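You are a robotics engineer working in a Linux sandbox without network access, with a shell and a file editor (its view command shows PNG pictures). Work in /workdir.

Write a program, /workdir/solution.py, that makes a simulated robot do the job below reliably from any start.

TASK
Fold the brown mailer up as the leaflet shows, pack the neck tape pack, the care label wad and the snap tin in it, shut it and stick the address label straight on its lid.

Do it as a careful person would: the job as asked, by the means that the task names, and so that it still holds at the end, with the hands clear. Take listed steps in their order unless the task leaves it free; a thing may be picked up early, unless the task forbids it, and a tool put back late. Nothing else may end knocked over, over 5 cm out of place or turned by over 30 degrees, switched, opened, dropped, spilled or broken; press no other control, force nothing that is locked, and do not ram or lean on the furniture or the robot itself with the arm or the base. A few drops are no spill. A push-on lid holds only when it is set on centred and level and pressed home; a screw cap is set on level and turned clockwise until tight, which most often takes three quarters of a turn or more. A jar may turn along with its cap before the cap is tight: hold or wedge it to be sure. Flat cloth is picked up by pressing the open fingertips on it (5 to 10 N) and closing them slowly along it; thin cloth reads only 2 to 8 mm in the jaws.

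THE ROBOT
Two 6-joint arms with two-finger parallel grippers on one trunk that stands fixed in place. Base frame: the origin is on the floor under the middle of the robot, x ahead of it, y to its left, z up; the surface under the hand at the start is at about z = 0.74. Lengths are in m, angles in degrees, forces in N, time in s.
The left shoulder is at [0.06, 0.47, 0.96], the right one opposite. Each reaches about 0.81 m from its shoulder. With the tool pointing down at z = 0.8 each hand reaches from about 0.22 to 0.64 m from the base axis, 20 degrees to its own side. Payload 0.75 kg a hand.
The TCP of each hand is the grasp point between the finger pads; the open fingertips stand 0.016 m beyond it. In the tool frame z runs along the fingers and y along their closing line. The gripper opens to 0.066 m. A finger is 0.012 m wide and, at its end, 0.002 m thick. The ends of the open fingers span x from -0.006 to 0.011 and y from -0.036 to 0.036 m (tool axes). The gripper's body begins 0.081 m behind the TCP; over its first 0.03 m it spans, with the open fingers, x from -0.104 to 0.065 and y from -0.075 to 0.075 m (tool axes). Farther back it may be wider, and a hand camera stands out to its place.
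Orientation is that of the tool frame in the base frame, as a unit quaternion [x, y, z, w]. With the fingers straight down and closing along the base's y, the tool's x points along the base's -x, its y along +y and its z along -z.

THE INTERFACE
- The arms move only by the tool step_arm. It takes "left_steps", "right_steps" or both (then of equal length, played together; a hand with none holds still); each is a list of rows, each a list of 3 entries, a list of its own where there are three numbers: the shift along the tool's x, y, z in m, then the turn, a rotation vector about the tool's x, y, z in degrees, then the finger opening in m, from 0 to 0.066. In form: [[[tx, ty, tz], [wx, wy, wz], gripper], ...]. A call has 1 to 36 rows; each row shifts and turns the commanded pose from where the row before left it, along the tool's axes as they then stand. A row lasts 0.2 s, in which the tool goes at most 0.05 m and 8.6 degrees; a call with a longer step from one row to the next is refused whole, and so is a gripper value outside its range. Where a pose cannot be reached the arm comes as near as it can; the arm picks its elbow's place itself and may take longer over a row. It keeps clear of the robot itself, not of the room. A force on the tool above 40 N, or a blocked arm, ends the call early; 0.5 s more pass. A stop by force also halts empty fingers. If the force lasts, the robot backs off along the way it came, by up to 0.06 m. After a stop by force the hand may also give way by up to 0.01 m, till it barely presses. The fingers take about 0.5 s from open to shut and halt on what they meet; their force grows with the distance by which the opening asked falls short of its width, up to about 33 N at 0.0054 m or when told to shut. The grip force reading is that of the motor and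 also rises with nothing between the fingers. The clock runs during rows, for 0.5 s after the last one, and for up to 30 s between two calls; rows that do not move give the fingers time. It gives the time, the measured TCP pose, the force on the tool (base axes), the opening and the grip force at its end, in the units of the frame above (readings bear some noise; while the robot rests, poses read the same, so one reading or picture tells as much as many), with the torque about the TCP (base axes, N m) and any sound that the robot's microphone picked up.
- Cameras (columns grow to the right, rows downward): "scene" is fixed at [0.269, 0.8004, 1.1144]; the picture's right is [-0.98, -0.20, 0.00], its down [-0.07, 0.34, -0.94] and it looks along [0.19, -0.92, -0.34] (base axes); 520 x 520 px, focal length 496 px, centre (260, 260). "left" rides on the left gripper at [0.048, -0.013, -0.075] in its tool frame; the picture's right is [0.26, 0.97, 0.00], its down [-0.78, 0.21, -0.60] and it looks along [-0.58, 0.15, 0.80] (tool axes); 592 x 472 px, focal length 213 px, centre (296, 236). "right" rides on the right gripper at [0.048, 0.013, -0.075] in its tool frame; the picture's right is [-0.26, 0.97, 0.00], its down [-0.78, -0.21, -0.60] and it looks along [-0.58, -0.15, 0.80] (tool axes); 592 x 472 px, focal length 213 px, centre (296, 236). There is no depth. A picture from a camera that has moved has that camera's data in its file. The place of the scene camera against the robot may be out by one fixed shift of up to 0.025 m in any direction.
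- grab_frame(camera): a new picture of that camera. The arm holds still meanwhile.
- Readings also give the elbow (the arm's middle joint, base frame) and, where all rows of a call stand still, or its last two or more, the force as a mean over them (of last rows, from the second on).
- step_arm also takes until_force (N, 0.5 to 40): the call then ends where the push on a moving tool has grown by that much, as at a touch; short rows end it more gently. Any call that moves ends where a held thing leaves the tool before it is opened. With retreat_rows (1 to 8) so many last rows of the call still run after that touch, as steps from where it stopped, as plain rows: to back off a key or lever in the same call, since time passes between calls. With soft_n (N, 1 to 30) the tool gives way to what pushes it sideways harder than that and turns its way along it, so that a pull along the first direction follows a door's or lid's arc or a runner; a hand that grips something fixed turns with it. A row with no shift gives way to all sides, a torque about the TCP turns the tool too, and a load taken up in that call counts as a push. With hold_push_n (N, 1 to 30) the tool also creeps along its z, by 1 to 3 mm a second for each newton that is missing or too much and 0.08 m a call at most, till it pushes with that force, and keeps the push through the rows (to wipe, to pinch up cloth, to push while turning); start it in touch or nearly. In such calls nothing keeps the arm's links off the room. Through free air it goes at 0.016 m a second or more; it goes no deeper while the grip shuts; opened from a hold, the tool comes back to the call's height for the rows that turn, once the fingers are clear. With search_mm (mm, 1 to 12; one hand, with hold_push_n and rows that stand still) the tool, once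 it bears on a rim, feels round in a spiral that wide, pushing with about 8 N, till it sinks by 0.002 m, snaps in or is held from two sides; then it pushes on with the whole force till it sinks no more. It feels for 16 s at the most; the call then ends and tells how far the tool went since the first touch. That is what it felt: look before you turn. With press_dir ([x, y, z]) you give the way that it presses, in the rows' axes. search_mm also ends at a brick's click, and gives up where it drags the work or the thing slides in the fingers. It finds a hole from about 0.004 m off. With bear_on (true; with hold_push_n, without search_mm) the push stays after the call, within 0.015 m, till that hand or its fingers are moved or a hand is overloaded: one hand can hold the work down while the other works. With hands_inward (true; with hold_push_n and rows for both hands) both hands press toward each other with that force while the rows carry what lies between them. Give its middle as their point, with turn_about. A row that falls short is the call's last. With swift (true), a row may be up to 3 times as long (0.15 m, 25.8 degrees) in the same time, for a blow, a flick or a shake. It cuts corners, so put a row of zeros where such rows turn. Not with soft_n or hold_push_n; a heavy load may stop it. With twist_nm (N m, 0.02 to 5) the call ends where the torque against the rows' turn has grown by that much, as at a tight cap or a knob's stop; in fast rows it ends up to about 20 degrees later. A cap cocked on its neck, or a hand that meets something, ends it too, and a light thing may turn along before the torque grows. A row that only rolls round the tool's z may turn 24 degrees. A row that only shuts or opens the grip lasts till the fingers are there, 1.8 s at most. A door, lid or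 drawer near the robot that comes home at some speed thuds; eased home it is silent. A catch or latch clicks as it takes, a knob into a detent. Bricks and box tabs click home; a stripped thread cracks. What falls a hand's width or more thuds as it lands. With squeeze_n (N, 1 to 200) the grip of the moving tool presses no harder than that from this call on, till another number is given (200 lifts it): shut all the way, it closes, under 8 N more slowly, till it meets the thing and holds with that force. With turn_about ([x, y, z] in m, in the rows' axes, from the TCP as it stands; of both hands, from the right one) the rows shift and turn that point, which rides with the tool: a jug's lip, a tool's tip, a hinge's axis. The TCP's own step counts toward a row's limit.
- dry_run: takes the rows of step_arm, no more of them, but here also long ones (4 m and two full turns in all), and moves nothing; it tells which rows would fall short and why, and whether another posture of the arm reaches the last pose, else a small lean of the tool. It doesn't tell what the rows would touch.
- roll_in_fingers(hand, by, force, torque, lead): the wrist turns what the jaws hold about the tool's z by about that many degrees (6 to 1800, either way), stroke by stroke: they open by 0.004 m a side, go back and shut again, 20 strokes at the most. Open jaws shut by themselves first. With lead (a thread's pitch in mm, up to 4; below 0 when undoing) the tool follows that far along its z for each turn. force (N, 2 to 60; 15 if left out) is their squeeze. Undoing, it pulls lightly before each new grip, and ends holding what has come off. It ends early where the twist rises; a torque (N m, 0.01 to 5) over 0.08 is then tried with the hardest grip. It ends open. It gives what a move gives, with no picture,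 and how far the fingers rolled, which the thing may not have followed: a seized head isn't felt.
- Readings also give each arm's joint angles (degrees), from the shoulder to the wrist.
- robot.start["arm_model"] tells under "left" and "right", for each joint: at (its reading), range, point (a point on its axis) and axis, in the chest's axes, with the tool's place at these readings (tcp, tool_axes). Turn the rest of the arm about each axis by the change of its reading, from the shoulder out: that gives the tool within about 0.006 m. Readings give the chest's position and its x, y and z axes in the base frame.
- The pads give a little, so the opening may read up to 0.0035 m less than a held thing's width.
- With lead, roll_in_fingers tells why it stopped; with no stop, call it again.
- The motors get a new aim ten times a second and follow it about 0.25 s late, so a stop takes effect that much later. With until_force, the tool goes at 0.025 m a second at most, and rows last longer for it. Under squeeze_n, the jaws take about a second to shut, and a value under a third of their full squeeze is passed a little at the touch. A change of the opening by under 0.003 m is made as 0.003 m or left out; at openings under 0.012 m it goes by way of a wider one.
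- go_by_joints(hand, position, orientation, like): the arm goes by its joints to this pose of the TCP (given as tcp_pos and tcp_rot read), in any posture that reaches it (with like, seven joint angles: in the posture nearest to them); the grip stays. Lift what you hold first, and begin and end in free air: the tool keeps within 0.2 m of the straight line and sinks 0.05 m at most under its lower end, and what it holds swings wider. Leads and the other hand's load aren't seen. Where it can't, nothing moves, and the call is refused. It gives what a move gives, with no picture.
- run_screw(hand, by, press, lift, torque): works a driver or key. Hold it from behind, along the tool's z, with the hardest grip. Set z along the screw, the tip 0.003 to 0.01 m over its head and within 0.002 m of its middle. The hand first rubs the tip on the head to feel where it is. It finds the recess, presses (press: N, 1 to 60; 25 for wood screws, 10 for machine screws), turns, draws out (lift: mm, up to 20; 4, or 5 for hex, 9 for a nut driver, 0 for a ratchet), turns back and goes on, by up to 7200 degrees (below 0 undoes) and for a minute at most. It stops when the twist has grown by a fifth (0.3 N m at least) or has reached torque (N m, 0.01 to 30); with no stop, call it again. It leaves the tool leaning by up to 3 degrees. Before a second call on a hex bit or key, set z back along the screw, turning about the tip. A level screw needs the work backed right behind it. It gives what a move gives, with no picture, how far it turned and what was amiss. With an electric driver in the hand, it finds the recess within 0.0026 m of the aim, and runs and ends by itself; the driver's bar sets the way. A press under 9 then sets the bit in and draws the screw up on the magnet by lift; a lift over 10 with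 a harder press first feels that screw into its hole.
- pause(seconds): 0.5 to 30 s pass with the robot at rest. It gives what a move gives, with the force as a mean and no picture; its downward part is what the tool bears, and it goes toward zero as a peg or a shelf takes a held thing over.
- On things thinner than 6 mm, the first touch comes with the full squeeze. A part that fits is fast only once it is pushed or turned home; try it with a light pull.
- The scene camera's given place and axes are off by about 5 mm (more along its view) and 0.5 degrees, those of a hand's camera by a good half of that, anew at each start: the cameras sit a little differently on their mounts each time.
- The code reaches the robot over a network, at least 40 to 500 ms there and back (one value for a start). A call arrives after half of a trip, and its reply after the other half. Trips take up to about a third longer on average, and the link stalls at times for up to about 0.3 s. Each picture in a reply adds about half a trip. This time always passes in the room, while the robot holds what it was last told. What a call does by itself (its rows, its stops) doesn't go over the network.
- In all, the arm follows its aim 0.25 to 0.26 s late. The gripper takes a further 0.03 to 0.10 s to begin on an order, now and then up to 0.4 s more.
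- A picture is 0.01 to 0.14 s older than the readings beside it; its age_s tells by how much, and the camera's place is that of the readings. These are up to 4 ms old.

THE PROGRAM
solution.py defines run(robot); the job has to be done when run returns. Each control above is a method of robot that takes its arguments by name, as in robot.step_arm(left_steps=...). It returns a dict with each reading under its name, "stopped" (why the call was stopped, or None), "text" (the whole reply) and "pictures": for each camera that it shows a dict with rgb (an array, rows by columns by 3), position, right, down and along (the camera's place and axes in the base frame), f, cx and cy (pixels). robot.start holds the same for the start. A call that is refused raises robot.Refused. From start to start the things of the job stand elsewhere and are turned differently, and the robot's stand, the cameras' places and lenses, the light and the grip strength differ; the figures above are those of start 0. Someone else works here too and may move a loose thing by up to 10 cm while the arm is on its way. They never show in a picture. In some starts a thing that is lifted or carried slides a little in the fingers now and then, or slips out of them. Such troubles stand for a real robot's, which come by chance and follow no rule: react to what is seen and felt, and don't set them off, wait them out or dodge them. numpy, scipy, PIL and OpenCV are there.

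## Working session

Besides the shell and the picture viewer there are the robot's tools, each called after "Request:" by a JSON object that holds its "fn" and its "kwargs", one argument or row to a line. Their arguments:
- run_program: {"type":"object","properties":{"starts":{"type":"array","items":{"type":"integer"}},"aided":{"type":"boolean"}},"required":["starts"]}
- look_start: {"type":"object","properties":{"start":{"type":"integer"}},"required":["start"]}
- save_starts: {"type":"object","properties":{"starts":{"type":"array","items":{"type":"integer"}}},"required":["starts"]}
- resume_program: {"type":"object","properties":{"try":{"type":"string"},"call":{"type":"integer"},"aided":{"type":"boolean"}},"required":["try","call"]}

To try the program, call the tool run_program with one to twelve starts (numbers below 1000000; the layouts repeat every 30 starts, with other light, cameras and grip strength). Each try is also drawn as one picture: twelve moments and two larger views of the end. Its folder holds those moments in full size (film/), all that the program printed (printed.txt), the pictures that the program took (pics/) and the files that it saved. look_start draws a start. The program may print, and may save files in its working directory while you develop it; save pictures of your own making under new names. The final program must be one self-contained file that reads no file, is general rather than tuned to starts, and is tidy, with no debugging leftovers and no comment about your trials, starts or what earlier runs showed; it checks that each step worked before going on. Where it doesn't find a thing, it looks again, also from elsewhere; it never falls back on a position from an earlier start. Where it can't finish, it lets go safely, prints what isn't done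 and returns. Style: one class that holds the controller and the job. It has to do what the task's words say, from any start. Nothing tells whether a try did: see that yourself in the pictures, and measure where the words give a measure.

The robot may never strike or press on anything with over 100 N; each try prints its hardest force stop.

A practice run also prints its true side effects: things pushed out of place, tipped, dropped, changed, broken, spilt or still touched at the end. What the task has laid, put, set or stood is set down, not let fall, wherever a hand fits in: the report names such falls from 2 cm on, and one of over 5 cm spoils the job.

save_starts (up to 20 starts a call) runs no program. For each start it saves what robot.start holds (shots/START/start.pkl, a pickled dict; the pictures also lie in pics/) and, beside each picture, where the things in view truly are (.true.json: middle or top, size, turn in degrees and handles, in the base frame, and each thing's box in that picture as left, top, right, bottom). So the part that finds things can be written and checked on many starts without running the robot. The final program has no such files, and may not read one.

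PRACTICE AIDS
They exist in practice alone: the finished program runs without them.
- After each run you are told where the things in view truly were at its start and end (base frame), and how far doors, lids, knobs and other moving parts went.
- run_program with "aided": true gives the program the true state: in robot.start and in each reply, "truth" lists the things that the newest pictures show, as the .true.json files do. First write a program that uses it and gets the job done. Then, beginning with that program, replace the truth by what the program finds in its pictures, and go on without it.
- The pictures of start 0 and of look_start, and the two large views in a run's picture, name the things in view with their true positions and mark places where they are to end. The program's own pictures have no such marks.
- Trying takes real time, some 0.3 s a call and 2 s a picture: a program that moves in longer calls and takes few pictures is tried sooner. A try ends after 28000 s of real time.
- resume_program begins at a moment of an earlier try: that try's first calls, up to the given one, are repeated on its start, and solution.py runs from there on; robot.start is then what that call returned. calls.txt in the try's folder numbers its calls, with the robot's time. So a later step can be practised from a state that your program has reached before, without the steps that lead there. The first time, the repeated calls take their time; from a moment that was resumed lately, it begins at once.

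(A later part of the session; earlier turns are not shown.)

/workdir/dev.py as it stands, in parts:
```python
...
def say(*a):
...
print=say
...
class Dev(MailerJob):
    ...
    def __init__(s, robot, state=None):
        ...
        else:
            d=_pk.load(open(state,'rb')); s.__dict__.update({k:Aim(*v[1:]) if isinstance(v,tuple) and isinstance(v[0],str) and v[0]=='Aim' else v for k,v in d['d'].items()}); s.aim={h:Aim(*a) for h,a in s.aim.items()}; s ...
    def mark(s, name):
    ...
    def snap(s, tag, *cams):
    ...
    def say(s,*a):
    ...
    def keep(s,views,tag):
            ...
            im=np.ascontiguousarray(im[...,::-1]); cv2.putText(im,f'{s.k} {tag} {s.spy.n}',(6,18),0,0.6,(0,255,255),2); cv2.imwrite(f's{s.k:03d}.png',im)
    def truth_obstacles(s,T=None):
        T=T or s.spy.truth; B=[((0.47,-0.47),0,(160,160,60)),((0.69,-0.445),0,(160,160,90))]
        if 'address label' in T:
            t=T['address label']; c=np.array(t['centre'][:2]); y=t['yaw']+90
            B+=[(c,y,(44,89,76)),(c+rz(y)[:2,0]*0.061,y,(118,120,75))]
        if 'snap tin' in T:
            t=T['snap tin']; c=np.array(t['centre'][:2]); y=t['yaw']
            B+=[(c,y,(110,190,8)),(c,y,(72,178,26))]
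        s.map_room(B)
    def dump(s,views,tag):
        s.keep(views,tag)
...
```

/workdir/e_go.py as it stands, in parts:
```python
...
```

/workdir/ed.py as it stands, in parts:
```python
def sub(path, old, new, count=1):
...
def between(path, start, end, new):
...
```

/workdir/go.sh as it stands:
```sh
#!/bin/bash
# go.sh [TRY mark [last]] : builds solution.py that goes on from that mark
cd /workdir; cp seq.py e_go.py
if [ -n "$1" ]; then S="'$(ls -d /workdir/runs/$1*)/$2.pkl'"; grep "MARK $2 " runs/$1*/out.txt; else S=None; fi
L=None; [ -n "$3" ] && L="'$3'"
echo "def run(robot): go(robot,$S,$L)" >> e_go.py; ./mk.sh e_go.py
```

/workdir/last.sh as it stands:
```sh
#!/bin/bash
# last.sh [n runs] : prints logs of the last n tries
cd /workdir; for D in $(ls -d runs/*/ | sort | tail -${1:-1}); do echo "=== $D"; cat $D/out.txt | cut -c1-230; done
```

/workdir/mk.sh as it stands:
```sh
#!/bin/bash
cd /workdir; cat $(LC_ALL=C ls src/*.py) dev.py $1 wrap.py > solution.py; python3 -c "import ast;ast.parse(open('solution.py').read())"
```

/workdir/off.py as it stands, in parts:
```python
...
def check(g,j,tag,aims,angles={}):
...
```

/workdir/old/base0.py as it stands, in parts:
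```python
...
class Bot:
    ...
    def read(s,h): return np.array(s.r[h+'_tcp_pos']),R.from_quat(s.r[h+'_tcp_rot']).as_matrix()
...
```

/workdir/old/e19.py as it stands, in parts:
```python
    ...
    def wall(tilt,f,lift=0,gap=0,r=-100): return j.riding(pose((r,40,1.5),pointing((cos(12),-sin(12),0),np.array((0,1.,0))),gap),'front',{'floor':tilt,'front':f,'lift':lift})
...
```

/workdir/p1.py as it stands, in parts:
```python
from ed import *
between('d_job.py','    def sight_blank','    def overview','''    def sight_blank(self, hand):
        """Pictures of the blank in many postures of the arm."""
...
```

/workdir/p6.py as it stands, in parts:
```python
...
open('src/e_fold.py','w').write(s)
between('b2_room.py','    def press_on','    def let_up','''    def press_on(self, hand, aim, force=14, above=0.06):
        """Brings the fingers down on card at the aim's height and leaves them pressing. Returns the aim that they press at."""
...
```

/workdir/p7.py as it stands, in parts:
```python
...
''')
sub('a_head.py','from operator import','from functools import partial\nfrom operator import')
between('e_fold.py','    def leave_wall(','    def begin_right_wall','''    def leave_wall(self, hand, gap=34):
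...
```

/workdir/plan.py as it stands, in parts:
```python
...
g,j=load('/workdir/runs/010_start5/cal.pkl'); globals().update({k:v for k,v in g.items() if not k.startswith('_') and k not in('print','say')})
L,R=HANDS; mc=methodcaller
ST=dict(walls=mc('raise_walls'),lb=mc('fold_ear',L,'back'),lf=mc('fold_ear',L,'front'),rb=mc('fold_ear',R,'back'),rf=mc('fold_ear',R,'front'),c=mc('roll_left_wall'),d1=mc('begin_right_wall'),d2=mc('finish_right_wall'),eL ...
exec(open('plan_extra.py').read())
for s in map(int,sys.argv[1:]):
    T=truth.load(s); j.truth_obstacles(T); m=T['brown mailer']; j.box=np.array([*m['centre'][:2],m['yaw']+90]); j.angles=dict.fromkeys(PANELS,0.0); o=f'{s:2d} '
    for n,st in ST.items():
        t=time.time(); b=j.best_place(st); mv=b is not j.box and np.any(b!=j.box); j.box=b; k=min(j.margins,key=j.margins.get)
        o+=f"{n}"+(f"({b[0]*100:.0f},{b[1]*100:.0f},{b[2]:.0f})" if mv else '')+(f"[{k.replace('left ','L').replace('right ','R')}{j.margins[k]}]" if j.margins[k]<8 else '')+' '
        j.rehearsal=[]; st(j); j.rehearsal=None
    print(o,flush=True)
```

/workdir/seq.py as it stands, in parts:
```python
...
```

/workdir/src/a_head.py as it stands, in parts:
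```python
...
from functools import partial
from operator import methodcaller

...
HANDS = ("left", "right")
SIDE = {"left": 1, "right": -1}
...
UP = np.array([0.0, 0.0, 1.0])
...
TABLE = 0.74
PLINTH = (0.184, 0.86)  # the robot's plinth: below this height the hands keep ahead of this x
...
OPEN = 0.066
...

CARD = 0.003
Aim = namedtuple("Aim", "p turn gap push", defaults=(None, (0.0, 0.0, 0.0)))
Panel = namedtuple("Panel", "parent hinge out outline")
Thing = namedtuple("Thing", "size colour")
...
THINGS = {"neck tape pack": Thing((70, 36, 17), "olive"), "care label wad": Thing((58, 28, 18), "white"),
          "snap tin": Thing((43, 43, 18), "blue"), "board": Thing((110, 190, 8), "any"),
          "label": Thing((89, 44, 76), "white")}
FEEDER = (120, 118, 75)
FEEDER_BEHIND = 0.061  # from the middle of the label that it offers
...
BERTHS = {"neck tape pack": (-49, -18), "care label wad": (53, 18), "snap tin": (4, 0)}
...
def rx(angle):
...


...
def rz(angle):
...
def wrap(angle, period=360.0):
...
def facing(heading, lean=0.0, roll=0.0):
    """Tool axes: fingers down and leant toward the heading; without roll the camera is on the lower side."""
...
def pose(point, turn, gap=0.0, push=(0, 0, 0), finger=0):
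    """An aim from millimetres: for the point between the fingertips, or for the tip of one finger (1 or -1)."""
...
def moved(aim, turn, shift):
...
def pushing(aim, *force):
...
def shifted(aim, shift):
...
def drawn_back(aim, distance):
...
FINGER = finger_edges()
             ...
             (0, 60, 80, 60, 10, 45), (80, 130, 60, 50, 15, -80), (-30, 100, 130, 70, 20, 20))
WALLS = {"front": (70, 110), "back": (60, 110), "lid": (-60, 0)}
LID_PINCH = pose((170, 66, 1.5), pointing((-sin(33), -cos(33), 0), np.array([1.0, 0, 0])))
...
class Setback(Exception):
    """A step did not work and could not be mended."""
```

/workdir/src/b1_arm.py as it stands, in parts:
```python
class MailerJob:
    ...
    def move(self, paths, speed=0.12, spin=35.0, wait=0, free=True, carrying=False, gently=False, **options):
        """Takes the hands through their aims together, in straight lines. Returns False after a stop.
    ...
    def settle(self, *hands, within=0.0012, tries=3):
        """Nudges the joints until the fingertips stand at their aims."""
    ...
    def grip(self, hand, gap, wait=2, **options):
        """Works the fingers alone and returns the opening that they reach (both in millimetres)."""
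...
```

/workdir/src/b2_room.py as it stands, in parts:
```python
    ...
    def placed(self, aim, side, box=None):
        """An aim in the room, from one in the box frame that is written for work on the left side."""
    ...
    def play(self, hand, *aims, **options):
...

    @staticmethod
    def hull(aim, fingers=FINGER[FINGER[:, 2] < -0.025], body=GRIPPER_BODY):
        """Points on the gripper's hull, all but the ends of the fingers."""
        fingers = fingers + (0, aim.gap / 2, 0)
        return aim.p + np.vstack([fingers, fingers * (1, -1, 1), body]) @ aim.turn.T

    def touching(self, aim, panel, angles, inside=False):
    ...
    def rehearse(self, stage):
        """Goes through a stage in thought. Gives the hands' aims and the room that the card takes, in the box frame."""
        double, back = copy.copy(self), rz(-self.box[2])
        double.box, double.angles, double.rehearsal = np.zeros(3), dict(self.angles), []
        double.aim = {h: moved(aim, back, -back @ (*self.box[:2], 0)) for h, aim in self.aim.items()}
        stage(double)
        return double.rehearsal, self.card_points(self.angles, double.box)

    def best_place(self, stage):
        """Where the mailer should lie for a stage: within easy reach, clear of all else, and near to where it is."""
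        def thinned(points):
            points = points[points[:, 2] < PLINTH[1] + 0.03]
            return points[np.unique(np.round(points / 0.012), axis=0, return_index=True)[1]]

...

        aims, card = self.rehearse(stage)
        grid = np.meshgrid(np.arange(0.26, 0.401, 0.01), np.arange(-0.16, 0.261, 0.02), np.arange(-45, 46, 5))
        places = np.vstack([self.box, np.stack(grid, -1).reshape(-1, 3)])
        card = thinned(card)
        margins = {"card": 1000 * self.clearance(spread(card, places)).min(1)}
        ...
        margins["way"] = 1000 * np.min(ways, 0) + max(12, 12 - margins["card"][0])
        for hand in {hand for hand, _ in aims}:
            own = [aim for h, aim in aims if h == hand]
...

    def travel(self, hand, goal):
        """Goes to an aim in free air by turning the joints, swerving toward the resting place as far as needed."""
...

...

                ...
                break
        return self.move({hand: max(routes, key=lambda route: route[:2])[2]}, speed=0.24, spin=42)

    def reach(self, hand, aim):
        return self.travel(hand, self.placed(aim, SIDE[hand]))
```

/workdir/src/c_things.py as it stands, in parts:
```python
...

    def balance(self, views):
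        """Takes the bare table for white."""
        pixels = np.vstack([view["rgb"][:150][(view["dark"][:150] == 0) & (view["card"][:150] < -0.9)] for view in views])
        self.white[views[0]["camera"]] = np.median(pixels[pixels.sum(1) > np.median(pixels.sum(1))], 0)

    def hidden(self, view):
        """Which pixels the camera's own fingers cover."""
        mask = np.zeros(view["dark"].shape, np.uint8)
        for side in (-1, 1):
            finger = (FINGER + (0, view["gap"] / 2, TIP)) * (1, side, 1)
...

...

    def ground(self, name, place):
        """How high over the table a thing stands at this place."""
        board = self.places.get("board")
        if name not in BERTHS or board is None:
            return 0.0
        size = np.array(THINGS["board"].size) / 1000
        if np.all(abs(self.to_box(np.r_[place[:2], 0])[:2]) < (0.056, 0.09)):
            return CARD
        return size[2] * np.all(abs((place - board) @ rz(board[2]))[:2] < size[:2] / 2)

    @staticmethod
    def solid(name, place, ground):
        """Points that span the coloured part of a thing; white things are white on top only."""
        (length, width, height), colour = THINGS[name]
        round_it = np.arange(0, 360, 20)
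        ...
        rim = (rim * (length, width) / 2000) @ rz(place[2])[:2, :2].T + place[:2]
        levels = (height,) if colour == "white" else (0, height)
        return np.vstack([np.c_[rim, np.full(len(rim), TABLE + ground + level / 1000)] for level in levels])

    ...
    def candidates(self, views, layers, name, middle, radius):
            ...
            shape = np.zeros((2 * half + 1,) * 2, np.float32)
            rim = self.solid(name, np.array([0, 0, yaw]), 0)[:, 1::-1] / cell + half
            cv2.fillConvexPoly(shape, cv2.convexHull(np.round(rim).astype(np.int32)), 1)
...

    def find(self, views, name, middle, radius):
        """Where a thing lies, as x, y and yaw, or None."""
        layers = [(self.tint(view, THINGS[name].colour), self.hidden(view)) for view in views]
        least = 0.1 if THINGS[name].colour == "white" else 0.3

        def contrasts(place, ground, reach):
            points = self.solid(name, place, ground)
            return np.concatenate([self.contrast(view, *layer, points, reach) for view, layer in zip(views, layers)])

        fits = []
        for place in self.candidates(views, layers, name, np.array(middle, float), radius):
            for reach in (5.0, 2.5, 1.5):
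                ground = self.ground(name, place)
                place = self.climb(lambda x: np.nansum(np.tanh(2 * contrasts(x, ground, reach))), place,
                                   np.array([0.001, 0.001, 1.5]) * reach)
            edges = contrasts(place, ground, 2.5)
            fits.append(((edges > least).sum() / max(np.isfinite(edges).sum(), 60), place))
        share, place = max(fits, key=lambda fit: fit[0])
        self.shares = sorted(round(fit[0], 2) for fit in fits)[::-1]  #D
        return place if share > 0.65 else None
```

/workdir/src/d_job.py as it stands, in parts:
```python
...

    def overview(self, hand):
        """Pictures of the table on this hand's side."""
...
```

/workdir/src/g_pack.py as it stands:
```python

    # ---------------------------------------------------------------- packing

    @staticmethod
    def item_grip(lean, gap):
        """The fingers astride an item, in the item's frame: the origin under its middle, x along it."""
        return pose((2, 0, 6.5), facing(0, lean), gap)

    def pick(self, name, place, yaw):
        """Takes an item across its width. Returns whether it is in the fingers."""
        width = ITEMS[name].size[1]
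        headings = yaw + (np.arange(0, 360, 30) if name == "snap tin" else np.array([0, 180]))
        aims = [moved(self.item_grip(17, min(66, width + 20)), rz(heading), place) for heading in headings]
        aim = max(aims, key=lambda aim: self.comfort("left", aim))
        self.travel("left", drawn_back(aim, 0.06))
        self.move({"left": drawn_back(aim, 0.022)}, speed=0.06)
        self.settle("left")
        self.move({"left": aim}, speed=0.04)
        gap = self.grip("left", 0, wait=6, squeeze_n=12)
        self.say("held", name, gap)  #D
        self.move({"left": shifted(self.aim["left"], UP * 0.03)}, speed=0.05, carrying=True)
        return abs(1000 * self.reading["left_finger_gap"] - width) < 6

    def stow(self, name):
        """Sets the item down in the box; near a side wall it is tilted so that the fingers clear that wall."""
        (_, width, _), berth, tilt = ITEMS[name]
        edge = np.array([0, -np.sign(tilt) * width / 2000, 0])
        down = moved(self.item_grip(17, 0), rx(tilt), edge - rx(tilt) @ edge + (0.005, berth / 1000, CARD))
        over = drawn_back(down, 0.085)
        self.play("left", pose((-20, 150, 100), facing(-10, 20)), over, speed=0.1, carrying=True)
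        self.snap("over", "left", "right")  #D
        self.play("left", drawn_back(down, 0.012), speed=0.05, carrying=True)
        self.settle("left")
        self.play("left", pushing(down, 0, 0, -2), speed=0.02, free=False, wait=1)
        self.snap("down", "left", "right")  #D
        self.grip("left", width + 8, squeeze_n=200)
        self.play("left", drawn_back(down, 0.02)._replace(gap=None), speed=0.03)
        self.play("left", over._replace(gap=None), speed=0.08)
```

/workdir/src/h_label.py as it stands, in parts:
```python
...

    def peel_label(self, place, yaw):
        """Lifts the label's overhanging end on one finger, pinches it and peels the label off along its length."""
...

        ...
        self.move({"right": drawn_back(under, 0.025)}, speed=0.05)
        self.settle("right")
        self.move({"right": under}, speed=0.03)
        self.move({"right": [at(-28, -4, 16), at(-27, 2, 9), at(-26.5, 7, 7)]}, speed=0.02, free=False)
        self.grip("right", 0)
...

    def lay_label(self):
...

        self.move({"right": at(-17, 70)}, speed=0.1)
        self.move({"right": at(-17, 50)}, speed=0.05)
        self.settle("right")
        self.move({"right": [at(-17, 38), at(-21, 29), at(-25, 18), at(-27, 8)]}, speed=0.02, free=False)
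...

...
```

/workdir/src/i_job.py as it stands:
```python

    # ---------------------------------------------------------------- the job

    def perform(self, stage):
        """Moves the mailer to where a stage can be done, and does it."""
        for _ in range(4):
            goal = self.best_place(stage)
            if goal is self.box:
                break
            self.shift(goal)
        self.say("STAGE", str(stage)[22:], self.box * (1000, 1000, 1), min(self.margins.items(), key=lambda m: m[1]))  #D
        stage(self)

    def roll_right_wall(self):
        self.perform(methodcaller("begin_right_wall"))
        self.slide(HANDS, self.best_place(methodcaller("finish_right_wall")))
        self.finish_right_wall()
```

```bash
cd /workdir && python3 - <<'E'
from ed import *
sub('a_head.py','''Thing((89, 44, 76), "white")}''','''Thing((89, 44, 0), "white")}''')
sub('a_head.py','''FEEDER = (120, 118, 75)''','''FEEDER = (120, 118, 76)''')
sub('a_head.py','''CARD = 0.003
''','''CARD = 0.003
LID_TOP = 0.065
''')
sub('a_head.py','''WALLS = {''','''# Where each hand looks for the loose things from: x, y and heading.
LOOKOUTS = ((0.33, 0.33, 0), (0.34, 0.2, 25), (0.3, 0.44, -20), (0.33, 0.14, -10), (0.3, 0.42, 25))
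WALLS = {''')
between('c_things.py','    def ground','    @staticmethod\n    def solid','''    def ground(self, name, place):
        """How high over the table a thing stands at this place."""
        in_box = np.all(abs(self.to_box(np.r_[place[:2], 0])[:2]) < (0.056, 0.09))
        if name == "label":
            return LID_TOP if in_box else FEEDER[2] / 1000
        if in_box:
            return CARD
        board, size = self.places.get("board"), np.array(THINGS["board"].size) / 1000
        on_board = name != "board" and board is not None and np.all(abs((place - board) @ rz(board[2]))[:2] < size[:2] / 2)
        return size[2] * on_board

''')
sub('c_things.py','''max(np.isfinite(edges).sum(), 60)''','''max(np.isfinite(edges).sum(), 50)''')
sub('c_things.py','''        return place if share > 0.65 else None
''','''        self.found(views, name, place, share)  #D
        return np.r_[place[:2], wrap(place[2] + 90, 180) - 90] if share > 0.75 else None
''')
sub('c_things.py','''    def balance(self, views):
        """Takes the bare table for white."""
        pixels = np.vstack([view["rgb"][:150][(view["dark"][:150] == 0) & (view["card"][:150] < -0.9)] for view in views])
        self.white[views[0]["camera"]] = np.median(pixels[pixels.sum(1) > np.median(pixels.sum(1))], 0)
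''','''    @staticmethod
    def table_colour(view):
        """The colour of the bare table, which fills the near part of a picture from above."""
        pixels = view["rgb"][:150][view["card"][:150] < -0.9]
        return np.median(pixels[pixels.sum(1) >= np.median(pixels.sum(1))], 0)
''')
between('d_job.py','    def overview',None,'''    def seek(self, hand, *names):
        """Finds these things, looking from as many places as it takes."""
        missing = list(names)
        for x, y, heading in LOOKOUTS:
            aim = Aim(np.array([x, SIDE[hand] * y, 1.0]), facing(SIDE[hand] * heading, 26), OPEN)
            self.travel(hand, aim)
            view = self.look(hand)
            self.white.setdefault(hand, self.table_colour(view))
            for name in list(missing):
                place = self.find([view], name, aim.p + 0.25 * aim.turn[:, 2] - 0.04 * rz(SIDE[hand] * heading)[:, 0], 0.22)
                if place is not None:
                    self.places[name] = place
                    missing.remove(name)
            if not missing:
                return self.map_room()
        raise Setback(f"the {missing[0]} was not found")

    def spot(self, hand, name):
        """Looks whether a thing is still about where it was. Returns how far it has gone, or inf."""
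        place = self.find([self.look(hand)], name, self.places[name], 0.11)
        if place is None:
            return np.inf
        before, self.places[name] = self.places[name], place
        turned = 0 if name == "snap tin" else wrap(place[2] - before[2], 180)
        return np.linalg.norm(np.r_[(place - before)[:2], turned / 2000])
''')
# planner: room that has to stay free
sub('b2_room.py','''double.box, double.angles, double.rehearsal = np.zeros(3), dict(self.angles), []''','''double.box, double.angles, double.rehearsal, double.elsewhere = np.zeros(3), dict(self.angles), [], []''')
sub('b2_room.py','''        """Goes through a stage in thought. Gives the hands' aims and the room that the card takes, in the box frame."""''','''        """Goes through a stage in thought. Gives the hands' aims in the box frame, and those at things elsewhere."""''')
sub('b2_room.py','''        return double.rehearsal, self.card_points(self.angles, double.box)''','''        return double.rehearsal, double.elsewhere''')
sub('b2_room.py','''        def thinned(points):
            points = points[points[:, 2] < PLINTH[1] + 0.03]
            return points[np.unique(np.round(points / 0.012), axis=0, return_index=True)[1]]''','''        def thinned(points, cell=0.012, top=PLINTH[1] + 0.03):
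            points = points[points[:, 2] < top]
            return points[np.unique(np.round(points / cell), axis=0, return_index=True)[1]]''')
sub('b2_room.py','''        aims, card = self.rehearse(stage)''','''        (aims, elsewhere), whole = self.rehearse(stage), self.card_points(self.angles, np.zeros(3))''')
sub('b2_room.py','''        card = thinned(card)''','''        card = thinned(whole)''')
sub('b2_room.py','''        for hand in {hand for hand, _ in aims}:''','''        if elsewhere:
            gripper = cKDTree(np.vstack([self.hull(aim, FINGER[::3]) for aim in elsewhere]))
            spare = gripper.query(spread(thinned(whole, 0.025, np.inf), places), distance_upper_bound=0.06)[0]
            margins["spare"] = 1000 * spare.min(1, initial=0.06) - 20
        for hand in {hand for hand, _ in aims}:''')
sub('b2_room.py','''    def travel(self, hand, goal):''','''    def travel(self, hand, goal, speed=0.24):''')
sub('b2_room.py','''[2]}, speed=0.24, spin=42)''','''[2]}, speed=speed, spin=42)''')
sub('b2_room.py','''    def reach(self, hand, aim):
        return self.travel(hand, self.placed(aim, SIDE[hand]))''','''    def reach(self, hand, aim, **options):
        return self.travel(hand, self.placed(aim, SIDE[hand]), **options)''')
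open('src/g_pack.py','w').write('''
    # ---------------------------------------------------------------- packing

    @staticmethod
    def item_grip(lean, gap=0.0):
        """The fingers astride an item, in the item's frame: the origin under its middle, x along it."""
        return pose((2, 0, 6.5), facing(0, lean), gap)

    def item_aim(self, name):
        """The lean and aim at which the left hand takes an item most easily, across its width."""
        place, (length, width, _) = self.places[name], THINGS[name].size
        foot = (*place[:2], TABLE + self.ground(name, place))
        headings = np.arange(0, 360, 30) if length == width else place[2] + np.array([0, 180])
        grips = [(lean, moved(self.item_grip(lean, min(66, width + 22)), rz(heading), foot))
                 for lean in (17, 6, 28) for heading in headings]
        return max(grips, key=lambda grip: min(self.comfort("left", grip[1], drawn_back(grip[1], 0.07)), 30)
                   - 1.2 * abs(grip[0] - 17))

    def holds(self, name):
        return self.rehearsal is not None or 1000 * self.reading["left_finger_gap"] > THINGS[name].size[1] / 2

    def pick(self, name):
        """Takes an item, following it if it is moved meanwhile. Returns the lean of the grip, or None."""
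        lean, aim = self.item_aim(name)
        if self.rehearsal is not None:
            self.elsewhere += [aim, drawn_back(aim, 0.07)]
            return lean
        self.travel("left", drawn_back(aim, 0.07)._replace(gap=OPEN))
        for height, most in ((0.03, 0.02), (0.0, 0.006)):
            self.settle("left", within=0.002)
            gone = self.spot("left", name)
            if gone > most:
                self.move({"left": shifted(self.aim["left"], UP * 0.04)})
                if gone == np.inf:
                    self.seek("left", name)
                return None
            place, heading = self.places[name], np.degrees(np.arctan2(*aim.turn[1::-1, 2]))
            heading += 0 if name == "snap tin" else wrap(place[2] - heading, 180)
            aim = moved(self.item_grip(lean, 1000 * aim.gap), rz(heading), (*place[:2], TABLE + self.ground(name, place)))
            self.move({"left": drawn_back(aim, height)}, speed=0.05)
        gap = self.grip("left", 0, wait=6, squeeze_n=14)
        self.say("held", name, lean, gap)  #D
        if not self.holds(name):
            self.grip("left", 66, squeeze_n=200)
        self.move({"left": shifted(self.aim["left"], UP * 0.07)}, speed=0.06)
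        return lean if self.aim["left"].gap == 0 and self.holds(name) else None

    def stow(self, name, lean):
        """Sets the item down in the box; near a side wall it is tilted so that the fingers clear that wall."""
        (berth, tilt), width = BERTHS[name], THINGS[name].size[1]
        edge = np.array([0, -np.sign(tilt) * width / 2000, 0])
        ahead = np.interp(lean, (17, 28), (0.005, 0.012))
        down = moved(self.item_grip(lean), rx(tilt), edge - rx(tilt) @ edge + (ahead, berth / 1000, CARD))
        over = shifted(down, down.turn[:, 2] * 0.085 / down.turn[2, 2] * (0.4, 1, 1))
        self.reach("left", pose((-20, 160, 100), facing(-10, 20)), speed=0.15)
        for aim, speed in ((over, 0.1), (drawn_back(down, 0.03), 0.05), (drawn_back(down, 0.012), 0.04)):
            if not self.holds(name):
                return False
            self.play("left", aim, speed=speed)
        self.settle("left")
        self.play("left", pushing(down, 0, 0, -2), speed=0.02, free=False, wait=1)
        self.snap("down", "left", "right")  #D
        self.grip("left", width + 8, squeeze_n=200)
        self.play("left", drawn_back(down, 0.02)._replace(gap=None), speed=0.03)
        self.play("left", over._replace(gap=None), speed=0.08)
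        return True

    def packed(self, name):
        """Looks into the box, and notes where the item lies there."""
        if self.rehearsal is not None:
            return True
        self.reach("left", pose((-25, 25, 130), facing(0, 22), 66))
        place = self.find([self.look("left")], name, self.box, 0.09)
        if place is not None and self.ground(name, place) == CARD:
            self.say("in box", name, 1000 * self.to_box(np.r_[place[:2], 0])[:2], wrap(place[2] - self.box[2], 180))  #D
            return True
        return False

    def pack(self):
        self.stand_by("right")
        for name in BERTHS:
            for _ in range(7):
                lean = self.pick(name)
                if lean is None:
                    continue
                self.stow(name, lean)
                if self.packed(name):
                    break
                self.seek("left", name)
            else:
                raise Setback(f"the {name} could not be put in the box")
            if self.rehearsal is None:
                del self.places[name]
        self.observe()
''')
between('h_label.py','    def peel_label','        under = ','''    def peel_label(self):
        """Lifts the label's overhanging end on one finger, pinches it and peels the label off along its length."""
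        def at(*stage):
            place = self.places["label"]
            return moved(self.label_grip(*stage), rz(place[2] + 90), (*place[:2], TABLE + FEEDER[2] / 1000))

        if self.rehearsal is not None:
            self.elsewhere += [at(-30, -13, 28), at(-10, 70)]
            return
        for _ in range(4):
            x, y, _ = self.places["label"]
            self.travel("right", Aim(np.array([x - 0.015, y, TABLE + 0.15]), facing(10, 24), OPEN))
            gone = self.spot("right", "label")
            if gone < 0.02:
                break
            if gone == np.inf:
                self.seek("right", "label")
''')
sub('h_label.py','''        self.move({"right": at(-17, 70)}, speed=0.1)
''','''        self.move({"right": at(-17, 70)}, speed=0.1)
        self.snap("hanging", "left", "right")  #D
''')
sub('h_label.py','''        self.settle("right")
        self.move({"right": [at(-17, 38)''','''        self.settle("right")
        self.snap("hanging", "left", "right")  #D
        self.move({"right": [at(-17, 38)''')
open('src/i_job.py','w').write('''
    # ---------------------------------------------------------------- the job

    def make_room(self, stage):
        """Moves the mailer to where a stage can be done."""
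        for _ in range(4):
            goal = self.best_place(stage)
            if goal is self.box:
                break
            self.shift(goal)
        self.say("STAGE", str(stage)[22:], self.box * (1000, 1000, 1), min(self.margins.items(), key=lambda m: m[1]))  #D

    def perform(self, stage):
        self.make_room(stage)
        stage(self)

    def roll_right_wall(self):
        self.perform(methodcaller("begin_right_wall"))
        self.slide(HANDS, self.best_place(methodcaller("finish_right_wall")))
        self.finish_right_wall()

    def shut(self):
        self.stand_by("left")
        self.pin_wall("right")
        self.shut_lid("left")
        self.let_up("left")
        self.let_up("right")
        self.angles.update(lid=90, tuck=88)
        self.observe({"lid": (40, 90)})
        self.check(self.angles["lid"] > 80, "the lid did not stay shut")
        self.angles["lid"] = 90
        self.glance(HANDS)

    def label(self):
        self.peel_label()
        self.lay_label()
        self.press_label()
        self.observe()
        if self.rehearsal is None:
            place = self.find([self.look(h) for h in HANDS], "label", self.box, 0.06)
            self.check(place is not None, "the label is not on the lid")

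    def shut_and_label(self):
        self.shut()
        self.label()
''')
between('dev.py','    def truth_obstacles','    def dump','''    def truth_obstacles(s,T=None):
        T=T or s.spy.truth; s.places={}; s.white=getattr(s,'white',{})
        for n,k in (('label','address label'),('board','snap tin'))+tuple((n,n) for n in BERTHS):
            if k in T: s.places[n]=np.array([*T[k]['centre'][:2],T[k]['yaw']])
        s.map_room()
    def found(s,views,name,place,share):
        s.keep(views,name[:5]); t=s.spy.truth.get({'label':'address label','board':'trim board'}.get(name,name))
        say(f'[{s.spy.n}] find',name,s.shares[:2],place*(1000,1000,1),'err',t and np.r_[1000*(place[:2]-t['centre'][:2]),wrap(place[2]-t['yaw'],180)],t and (t['centre'][2],t['tilt'],s.spy.n-t['n']))
        _pk.dump(([{k:v for k,v in w.items() if k not in('blue','brown','dark','card')} for w in views],s.box,dict(s.angles),dict(s.spy.truth),dict(s.mount),dict(s.white),dict(s.places)),open(f'find{s.spy.n}.pkl','wb'))
''')
sub('dev.py','s.prepare_model(); s.truth_obstacles()',"s.prepare_model(); s.map_room() if 'places' in d['d'] else s.truth_obstacles()")
open('seq.py','w').write('''mc=methodcaller
STEPS=[('walls',lambda j:j.perform(mc('raise_walls'))),('lears',lambda j:[j.perform(mc('fold_ear','left',w)) for w in ('back','front')]),('ears',lambda j:[j.perform(mc('fold_ear','right',w)) for w in ('back','front')]),
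 ('left',lambda j:j.perform(mc('roll_left_wall'))),('right',lambda j:j.roll_right_wall()),('lwing',lambda j:j.perform(mc('fold_lid_flaps','left'))),('wings',lambda j:j.perform(mc('fold_lid_flaps','right'))),
 ('packed',lambda j:j.perform(mc('pack'))),('shut',lambda j:(j.make_room(mc('shut_and_label')),j.shut())),('done',lambda j:(j.label(),j.snap('end','scene','left','right')))]
def go(robot,state=None,last=None):
    j=Dev(robot,state); names=[n for n,_ in STEPS]
    if state is None: j.survey()
    if not j.white: j.seek('left','board',*BERTHS); j.seek('right','label'); j.observe()
    if state is None: j.mark('cal')
    at=_os.path.basename(state or 'cal.pkl')[:-4]
    for n,f in STEPS[names.index(at)+1 if at in names else 0:]:
        f(j); j.mark(n)
        if n==last: break
    return j
''')
open('plan_extra.py','w').write("ST.update(pack=mc('pack'),end=mc('shut_and_label'))\n")
E
sed -i 's/j.rehearsal=\[\]; st(j)/j.rehearsal=[]; j.elsewhere=[]; st(j)/' plan.py; cat off.py; ./go.sh; for s in 0 3 6 9 12 15; do (python3 plan.py $s $((s+1)) $((s+2)) > dbg/plan$s.txt 2>&1 &) ; done; python3 plan.py 18 19; sleep 45; cat dbg/plan{0,3,6,9,12,15}.txt | cut -c1-260; nproc
```

```text
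import glob,pickle,numpy as np,os
os.makedirs('/tmp/off',exist_ok=True)
def load(state='/workdir/runs/010_start5/cal.pkl'):
    g={}
    src=''.join(open(f).read() for f in sorted(glob.glob('/workdir/src/*.py'))+['/workdir/dev.py']); g['SRC']=src
    src=src.replace("open('moves.pkl'","open('/tmp/off/moves.pkl'").replace("open('trace.txt'","open('/tmp/off/trace.txt'").replace("open('out.txt','w')","__import__('sys').stdout")
    exec(compile(src,'sol','exec'),g)
    class R: start={}; Refused=Exception
    return g,g['Dev'](R(),state)


def check(g,j,tag,aims,angles={}):
    from scipy.spatial.distance import cdist
    C=j.card_points(angles,j.box); names=list(g['PANELS']); P={}; o=tag+': '
    for h,a in aims.items():
        pts=j.hull(a); P[h]=pts; d=cdist(pts,C).min(0)
        near=sorted(((d[j.face[1]==i].min(),n) for i,n in enumerate(names)))[:3]
        q=j.joints_for(h,a.p,a.turn)
        o+=f"{h[0]} q={None if q is None else np.round(q).astype(int)} ease={j.comfort(h,a):.0f} low={1000*(pts[:,2].min()-0.74):.0f} "+' '.join(f'{k}:{v*1000:.0f}' for v,k in near if v<0.02)+' | '
    if len(P)==2: o+=f"hands {1000*cdist(*P.values()).min():.0f}"
    print(o)
def show(b,n=5):
    print(len(b))
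    for x in b[:n]: print('   ',round(x[1]*1000),round(x[2]),np.array(x[3])*1000,x[4:7])
18 walls(32,6,0) lb[Lease7] lf rb rf c d1(29,14,5) d2(36,4,0) eL eR pack end(35,6,5) 
19 walls(32,6,0) lb[Lease7] lf rb rf c(32,6,5)[Lease7] d1(31,14,30) d2(36,4,0) eL eR pack end(35,6,5) 
 0 walls(32,-4,5)[Lease7] lb lf(35,-0,0) rb rf c d1(36,12,0) d2(36,4,0) eL eR pack(32,2,0) end(35,6,5) 
 1 walls(32,8,0) lb[Lease5] lf rb(29,8,0)[Rease7] rf(34,10,0) c d1(36,10,-5) d2[Rease7] eL eR(36,6,0) pack end(35,6,5) 
 3 walls(31,8,0) lb(38,12,0)[Lease7] lf rb(28,8,0)[Rroom7] rf(32,10,5) c[Lease5] d1(28,8,0) d2(36,4,0) eL eR pack end(36,8,5) 
 4 walls(32,6,0) lb[Lease7] lf rb rf c d1(27,6,5) d2(36,4,0) eL eR pack end(35,6,5) 
 6 walls(32,4,5) lb[Lease6] lf rb rf c d1(35,4,-5) d2 eL eR pack end(35,6,5) 
 7 walls(31,-2,0) lb lf rb rf c d1 d2 eL eR pack end(35,4,10) 
 9 walls(30,8,0)[way-1] lb(33,2,-5) lf rb(29,6,0) rf(31,2,0) c d1 d2 eL eR pack end 
10 walls(32,6,0) lb[Lease7] lf rb rf c d1(30,6,0) d2 eL eR pack end 
11 walls(31,10,0)[way2] lb(40,10,0) lf rb(29,8,0)[Rease7] rf(33,10,5) c[Lease6] d1(28,10,0) d2(36,4,0) eL eR pack end(38,8,10) 
12 walls(31,10,0)[Rease6] lb(36,6,-30) lf rb(32,8,-20)[Rease3] rf(33,12,0) c[Rease6] d1(27,8,5) d2(36,6,0) eL eR pack end(36,10,5) 
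13 walls(32,-0,0) lb lf rb rf c d1(37,10,5) d2[Rease6] eL eR(36,4,0) pack end(35,6,5) 
15 walls(31,8,0) lb[Lease4] lf rb[Rease3] rf c[Lease7] d1(27,6,0) d2(36,4,0) eL eR pack end(35,6,5) 
16 walls(32,-2,5) lb lf rb rf c(32,-8,-10) d1(37,-0,-10) d2 eL(37,-0,0) eR pack end(35,6,5) 
17 walls(31,8,0)[card5] lb(36,8,-30)[Lease7] lf rb(32,8,-20)[Rease3] rf(31,10,10) c(34,6,-25) d1(28,8,0) d2(36,4,0) eL eR pack end(35,8,5) 
2
```

```bash
cd /workdir && ./go.sh 087_start8 wings
```

```text
MARK wings call 383 t 781.6
```

Request:
{"fn": "resume_program", "kwargs": {
  "try": "087_start8",
  "call": 383,
  "aided": true
}}

```text
start 8: the program ran to its end; ended at 935 s after 89 calls; force stops 0; side effects: none; picture: runs/097_start8/film.png
truly, at the start (base frame, m): brown mailer middle [0.306, -0.032, 0.741], turned -86.0 degrees; neck tape pack middle [0.463, 0.302, 0.756], turned 174.0 degrees; brown mailer inside top [0.31, -0.031, 0.743], turned -86.0 degrees; care label wad middle [0.471, 0.439, 0.757], turned -179.0 degrees; snap tin middle [0.463, 0.373, 0.757], turned 177.0 degrees; address label middle [0.412, -0.296, 0.816], turned -70.0 degrees; trim board middle [0.467, 0.37, 0.744], turned 177.0 degrees; brown mailer back wall middle [0.394, -0.026, 0.741], turned to -0.0 degrees (shut 90.0, open 0.0); brown mailer right back ear middle [0.4, -0.141, 0.741], turned to 0.0 degrees (shut 90.0, open 0.0); brown mailer right outer wall middle [0.314, -0.156, 0.741], turned to -0.0 degrees (shut 90.0, open 0.0); brown mailer lid middle [0.48, -0.021, 0.741], turned to -0.0 degrees (shut 90.0, open 0.0); brown mailer front wall middle [0.219, -0.037, 0.741], turned to 0.0 degrees (shut 90.0, open 0.0); brown mailer left back ear middle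 [0.385, 0.089, 0.741], turned to 0.0 degrees (shut 90.0, open 0.0); brown mailer left outer wall middle [0.298, 0.093, 0.741], turned to -0.0 degrees (shut 90.0, open 0.0); brown mailer right wall top middle [0.317, -0.191, 0.741], turned to 0.0 degrees (shut 90.0, open 0.0); brown mailer right lid wing middle [0.488, -0.126, 0.741], turned to 0.0 degrees (shut 90.0, open 0.0)
truly, at the end (base frame, m): brown mailer middle [0.331, 0.017, 0.741], turned -89.0 degrees; care label wad middle [0.33, 0.07, 0.752], turned 179.0 degrees; snap tin middle [0.33, 0.021, 0.752], turned -92.0 degrees; address label middle [0.412, -0.296, 0.816], turned -70.0 degrees; brown mailer right lid wing middle [0.396, -0.063, 0.864], turned to 91.0 degrees (shut 90.0, open 0.0); brown mailer right wall top middle [0.333, -0.073, 0.805], turned to 81.7 degrees (shut 90.0, open 0.0); brown mailer right outer wall middle [0.333, -0.077, 0.773], turned to 89.6 degrees (shut 90.0, open 0.0); brown mailer tuck flap middle [0.427, 0.019, 0.924], turned to 60.4 degrees (shut 90.0, open 0.0); label feeder middle [0.469, -0.276, 0.777], turned -70.0 degrees; brown mailer lid middle [0.414, 0.019, 0.852], turned to -29.3 degrees (shut 90.0, open 0.0); brown mailer front wall middle [0.274, 0.016, 0.773], turned to 89.5 degrees (shut 90.0, open 0.0); brown mailer back wall middle [0.388, 0.018, 0.773], turned to 90.0 degrees (shut 90.0, open 0.0); brown mailer left lid wing middle [0.393, 0.097, 0.864], turned to 96.7 degrees (shut 90.0, open 0.0); brown mailer left wall top middle [0.329, 0.107, 0.805], turned to 81.8 degrees (shut 90.0, open 0.0); trim board middle [0.467, 0.37, 0.744], turned 177.0 degrees; brown mailer left inner wall middle [0.329, 0.103, 0.774], turned to 97.5 degrees (shut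 90.0, open 0.0)
truly, parts that move: brown mailer back wall turns from 90 (shut) to 0 (open) degrees: -0 at the start, -0 to 162.1 on the way, 90 at the end; brown mailer right back ear turns from 90 (shut) to 0 (open) degrees: 0 at the start, -38.3 to 144.6 on the way, 89.5 at the end; brown mailer right outer wall turns from 90 (shut) to 0 (open) degrees: -0 at the start, -1.9 to 90.4 on the way, 89.6 at the end; brown mailer lid turns from 90 (shut) to 0 (open) degrees: -0 at the start, -58.8 to 9.4 on the way, -29.3 at the end; brown mailer front wall turns from 90 (shut) to 0 (open) degrees: 0 at the start, 0 to 155.1 on the way, 89.5 at the end; brown mailer left back ear turns from 90 (shut) to 0 (open) degrees: 0 at the start, -75.8 to 146.4 on the way, 89.5 at the end; brown mailer left outer wall turns from 90 (shut) to 0 (open) degrees: -0 at the start, -2.4 to 90.4 on the way, 89.6 at the end; brown mailer right wall top turns from 90 (shut) to 0 (open) degrees: 0 at the start, 0 to 98.2 on the way, 81.7 at the end
```

```bash
cd /workdir; cat > brief.sh <<'E'
#!/bin/bash
cd /workdir; ./last.sh ${1:-1} | sed 's/ [lr][otiw]=[0-9?-]*//g; s/ |.*//; s/  */ /g'
E
chmod +x brief.sh; ./brief.sh | grep -v "aim \["
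```

```text
=== runs/097_start8/
[385] find board [np.float64(0.94), np.float64(0.62)] [464.1 370.1 -2.8] err [-2.9 0.1 0.2] (0.744, 0, 326)
[385] find neck tape pack [np.float64(1.0), np.float64(1.0)] [461.6 302.1 -6. ] err [-1.4 0.1 0. ] (0.756, 0, 0)
[385] find care label wad [np.float64(0.99), np.float64(0.62)] [466.7 440. 2.1] err [-4.3 1. 1.1] (0.757, 0, 0)
[385] find snap tin [np.float64(1.0), np.float64(0.0)] [461.8 373.9 3.9] err [-1.2 0.9 6.9] (0.757, 0, 0)
[387] find label [np.float64(1.0), np.float64(0.64)] [ 410.6 -297.6 110. ] err [-1.4 -1.6 0. ] (0.816, 0, 0)
[391] see box [0.33, 0.019, 0.741] 1 t0 F=90? B=90? T=60?
 fit 1.26 [326.5 14.9 1.1] {}
 STAGE 'pack') [326.5 14.9 1.1] ('left ease', 19)
[395] find neck tape pack [np.float64(1.0), np.float64(1.0)] [460.5 301.5 -5.6] err [-2.5 -0.5 0.4] (0.756, 0, 0)
[397] find neck tape pack [np.float64(1.0), np.float64(1.0)] [460.8 301.5 -5.6] err [-2.2 -0.5 0.4] (0.756, 0, 0)
 held neck tape pack 17 34.7
[410] down box [0.331, 0.018, 0.741] 1 t0 F=90 B=90 T=60?
[415] find neck tape pack [np.float64(0.81), np.float64(0.81)] [336.4 -32.6 0.8] err [ 5.4 -2.6 -0.2] (0.751, 0, 0)
 in box neck tape pack [ 9. -47.7] -0.3344934407112419
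[419] find care label wad [np.float64(1.0), np.float64(0.38)] [468.3 439.4 0.4] err [-2.7 0.4 -0.6] (0.757, 0, 0)
[424] find care label wad [np.float64(1.0), np.float64(0.32)] [468.1 439.8 1.2] err [-2.9 0.8 0.2] (0.757, 0, 0)
 held care label wad 17 27.3
[435] down box [0.331, 0.018, 0.741] 1 t0 F=90 B=90 T=60?
[440] find care label wad [np.float64(1.0), np.float64(1.0)] [328.9 65.9 180.7] err [-1.1 -1.1 0.7] (0.752, 0, 0)
 in box care label wad [ 3.3 50.9] -0.3969934407112419
[444] find snap tin [np.float64(1.0), np.float64(0.0)] [458. 369.6 -4.9] err [-5. -3.4 -1.9] (0.757, 0, 0)
[446] find snap tin [np.float64(0.98), np.float64(0.02)] [458.3 370.5 -1.1] err [-4.7 -2.5 1.9] (0.757, 0, 0)
 held snap tin 17 41.9
[457] down box [0.331, 0.018, 0.741] 1 t0 F=90 B=90 T=60?
[462] find snap tin [np.float64(0.7), np.float64(0.0)] [331.2 18.9 15.6] err [ 1.2 -2.1 -72.4] (0.752, 0, 0)
[464] find snap tin [np.float64(0.0), np.float64(0.0)] [325.2 495.2 -4.3] err [ -4.8 474.2 87.7] (0.752, 0, 0)
[466] find snap tin [np.float64(0.0), np.float64(0.0)] [556.3 86.2 16.9] err [226.3 65.2 -71.1] (0.752, 0, 0)
[468] find snap tin [np.float64(0.0), np.float64(0.0)] [497.1 491.1 1.7] err [167.1 470.1 -86.3] (0.752, 0, 0)
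[470] find snap tin [np.float64(0.68), np.float64(0.0)] [330.3 17.4 -0.8] err [ 0.3 -3.6 -88.8] (0.752, 0, 0)
[472] find snap tin [np.float64(0.0), np.float64(0.0)] [125.9 624. 2.1] err [-204.1 603. -85.9] (0.752, 0, 0)
ERROR Setback('the snap tin was not found') run:1936 > go:1933 > <lambda>:1925 > perform:1803 > pack:1720 > seek:1095
```

```bash
cd /workdir && python3 - <<'E'
from vt import *
ims=[]
for n,name in ((415,'neck tape pack'),(462,'snap tin')):
    V,d=load(f'runs/097_start8/find{n}.pkl'); J.box,J.angles,J.mount,J.white,J.places=d[1],d[2],d[4],d[5],d[6]; v=V[0]
    l=J.tint(v,THINGS[name].colour); h=J.hidden(v)
    ims.append(np.hstack([v['rgb'][::-1,::-1,::-1],cv2.cvtColor((l*200+h*50).astype(np.uint8)[::-1,::-1],cv2.COLOR_GRAY2BGR)])[120:])
cv2.imwrite('dbg/a.png',np.vstack(ims))
E
```

```text
(no output)
```

View /workdir/dbg/a.png

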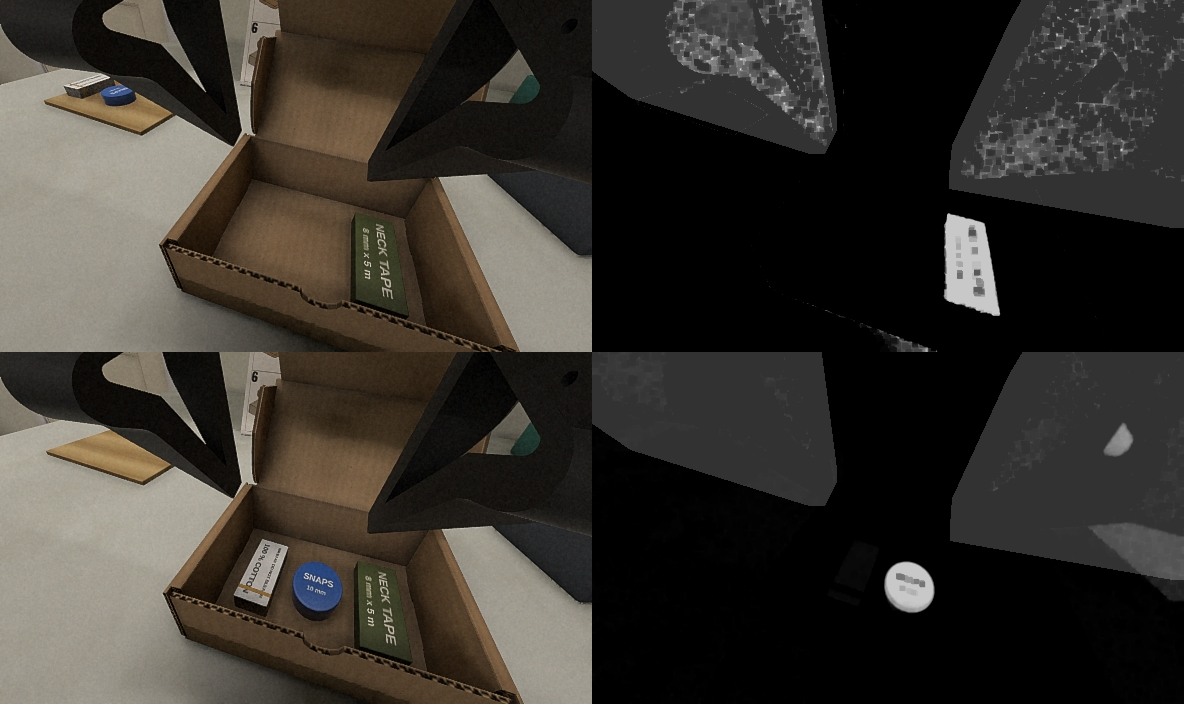

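```bash
cd /workdir && python3 - <<'E'
from ed import *
between('c_things.py','    def hidden','        for side in (-1, 1):','''    def hidden(self, view, height):
        """Which pixels the camera's own fingers cover, or card that stands higher than this."""
        rows, columns = view["dark"].shape
        rays = self.rays(view, np.stack(np.meshgrid(np.arange(2, columns, 4), np.arange(2, rows, 4)), -1))
        depth = self.depth_of_card(self.folded(self.angles, self.box), view["pose"][0], rays.reshape(-1, 3))[0]
        covered = view["pose"][0][2] + np.minimum(depth.reshape(rays.shape[:2]), 9) * np.minimum(rays[..., 2], -0.1) > height
        mask = cv2.resize(covered.astype(np.uint8), (columns, rows), interpolation=cv2.INTER_NEAREST)
''')
sub('c_things.py','''    def solid(name, place, ground):
        """Points that span the coloured part of a thing; white things are white on top only."""
        (length, width, height), colour = THINGS[name]''','''    def solid(name, place, ground=0.0, sides=False):
        """Points that span a thing's top, or its top and sides."""
        length, width, height = THINGS[name].size''')
sub('c_things.py','''        levels = (height,) if colour == "white" else (0, height)
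        return np.vstack([np.c_[rim, np.full(len(rim), TABLE + ground + level / 1000)] for level in levels])''','''        return np.vstack([np.c_[rim, np.full(len(rim), TABLE + ground + level / 1000)] for level in (height, 0)[:1 + sides]])''')
sub('c_things.py','np.array([0, 0, yaw]), 0)','np.array([0, 0, yaw]))')
between('c_things.py','    def find','        share, place = max','''    def find(self, views, name, middle, radius):
        """Where a thing lies, as x, y and yaw, or None. Its sides may be in shade and show no colour."""
        (_, _, height), colour = THINGS[name]
        above = TABLE + self.ground(name, middle) + height / 1000 + 0.015
        layers = [(self.tint(view, colour), self.hidden(view, above)) for view in views]

        def contrasts(place, ground, sides, reach):
            points = self.solid(name, place, ground, sides)
            return np.concatenate([self.contrast(view, *layer, points, reach) for view, layer in zip(views, layers)])

        fits = []
        for place, sides in product(self.candidates(views, layers, name, np.array(middle, float), radius),
                                    {False, colour != "white"}):
            for reach in (5.0, 2.5, 1.5):
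                ground = self.ground(name, place)
                place = self.climb(lambda x: np.nansum(np.tanh(2 * contrasts(x, ground, sides, reach))), place,
                                   np.array([0.001, 0.001, 1.5]) * reach)
            edges = contrasts(place, ground, sides, 2.0)
            fits.append(((edges > (0.1 if colour == "white" else 0.3)).sum() / max(np.isfinite(edges).sum(), 50), place))
''')
sub('c_things.py','sorted(round(fit[0], 2) for','sorted(round(float(fit[0]), 2) for')
sub('a_head.py','from operator','from itertools import product\nfrom operator')
E
cat > vt2.py <<'E'
from vt import *
import re,time
MailerJob.found=lambda *a:None
NAME={'label':'address label','board':'trim board'}
for run in sys.argv[1:]:
  for n,name in re.findall(r'\[(\d+)\] find ([a-z ]+?) \[',open(glob.glob(f'runs/{run}*/out.txt')[0]).read()):
    V,d=load(glob.glob(f'runs/{run}*/find{n}.pkl')[0]); J.box,J.angles,J.mount,J.white,J.places=d[1],d[2],d[4],d[5],d[6]; t=d[3][NAME.get(name,name)]
    p=J.find(V,name,np.array([*t['centre'][:2],0]),0.15)
    print(n,name[:4],J.shares[:3],None if p is None else np.round(np.r_[1000*(p[:2]-t['centre'][:2]),wrap(p[2]-t['yaw'],180)]),end='; ')
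E
python3 vt2.py 097; ./go.sh 087_start8 wings
```

```text
MARK wings call 383 t 781.6Traceback (most recent call last):
  File "/workdir/vt2.py", line 8, in <module>
    p=J.find(V,name,np.array([*t['centre'][:2],0]),0.15)
  File "<string>", line 1031, in find
  File "<string>", line 946, in hidden
  File "<string>", line 650, in depth_of_card
AttributeError: 'MailerJob' object has no attribute 'cover'. Did you mean: 'move'?
```

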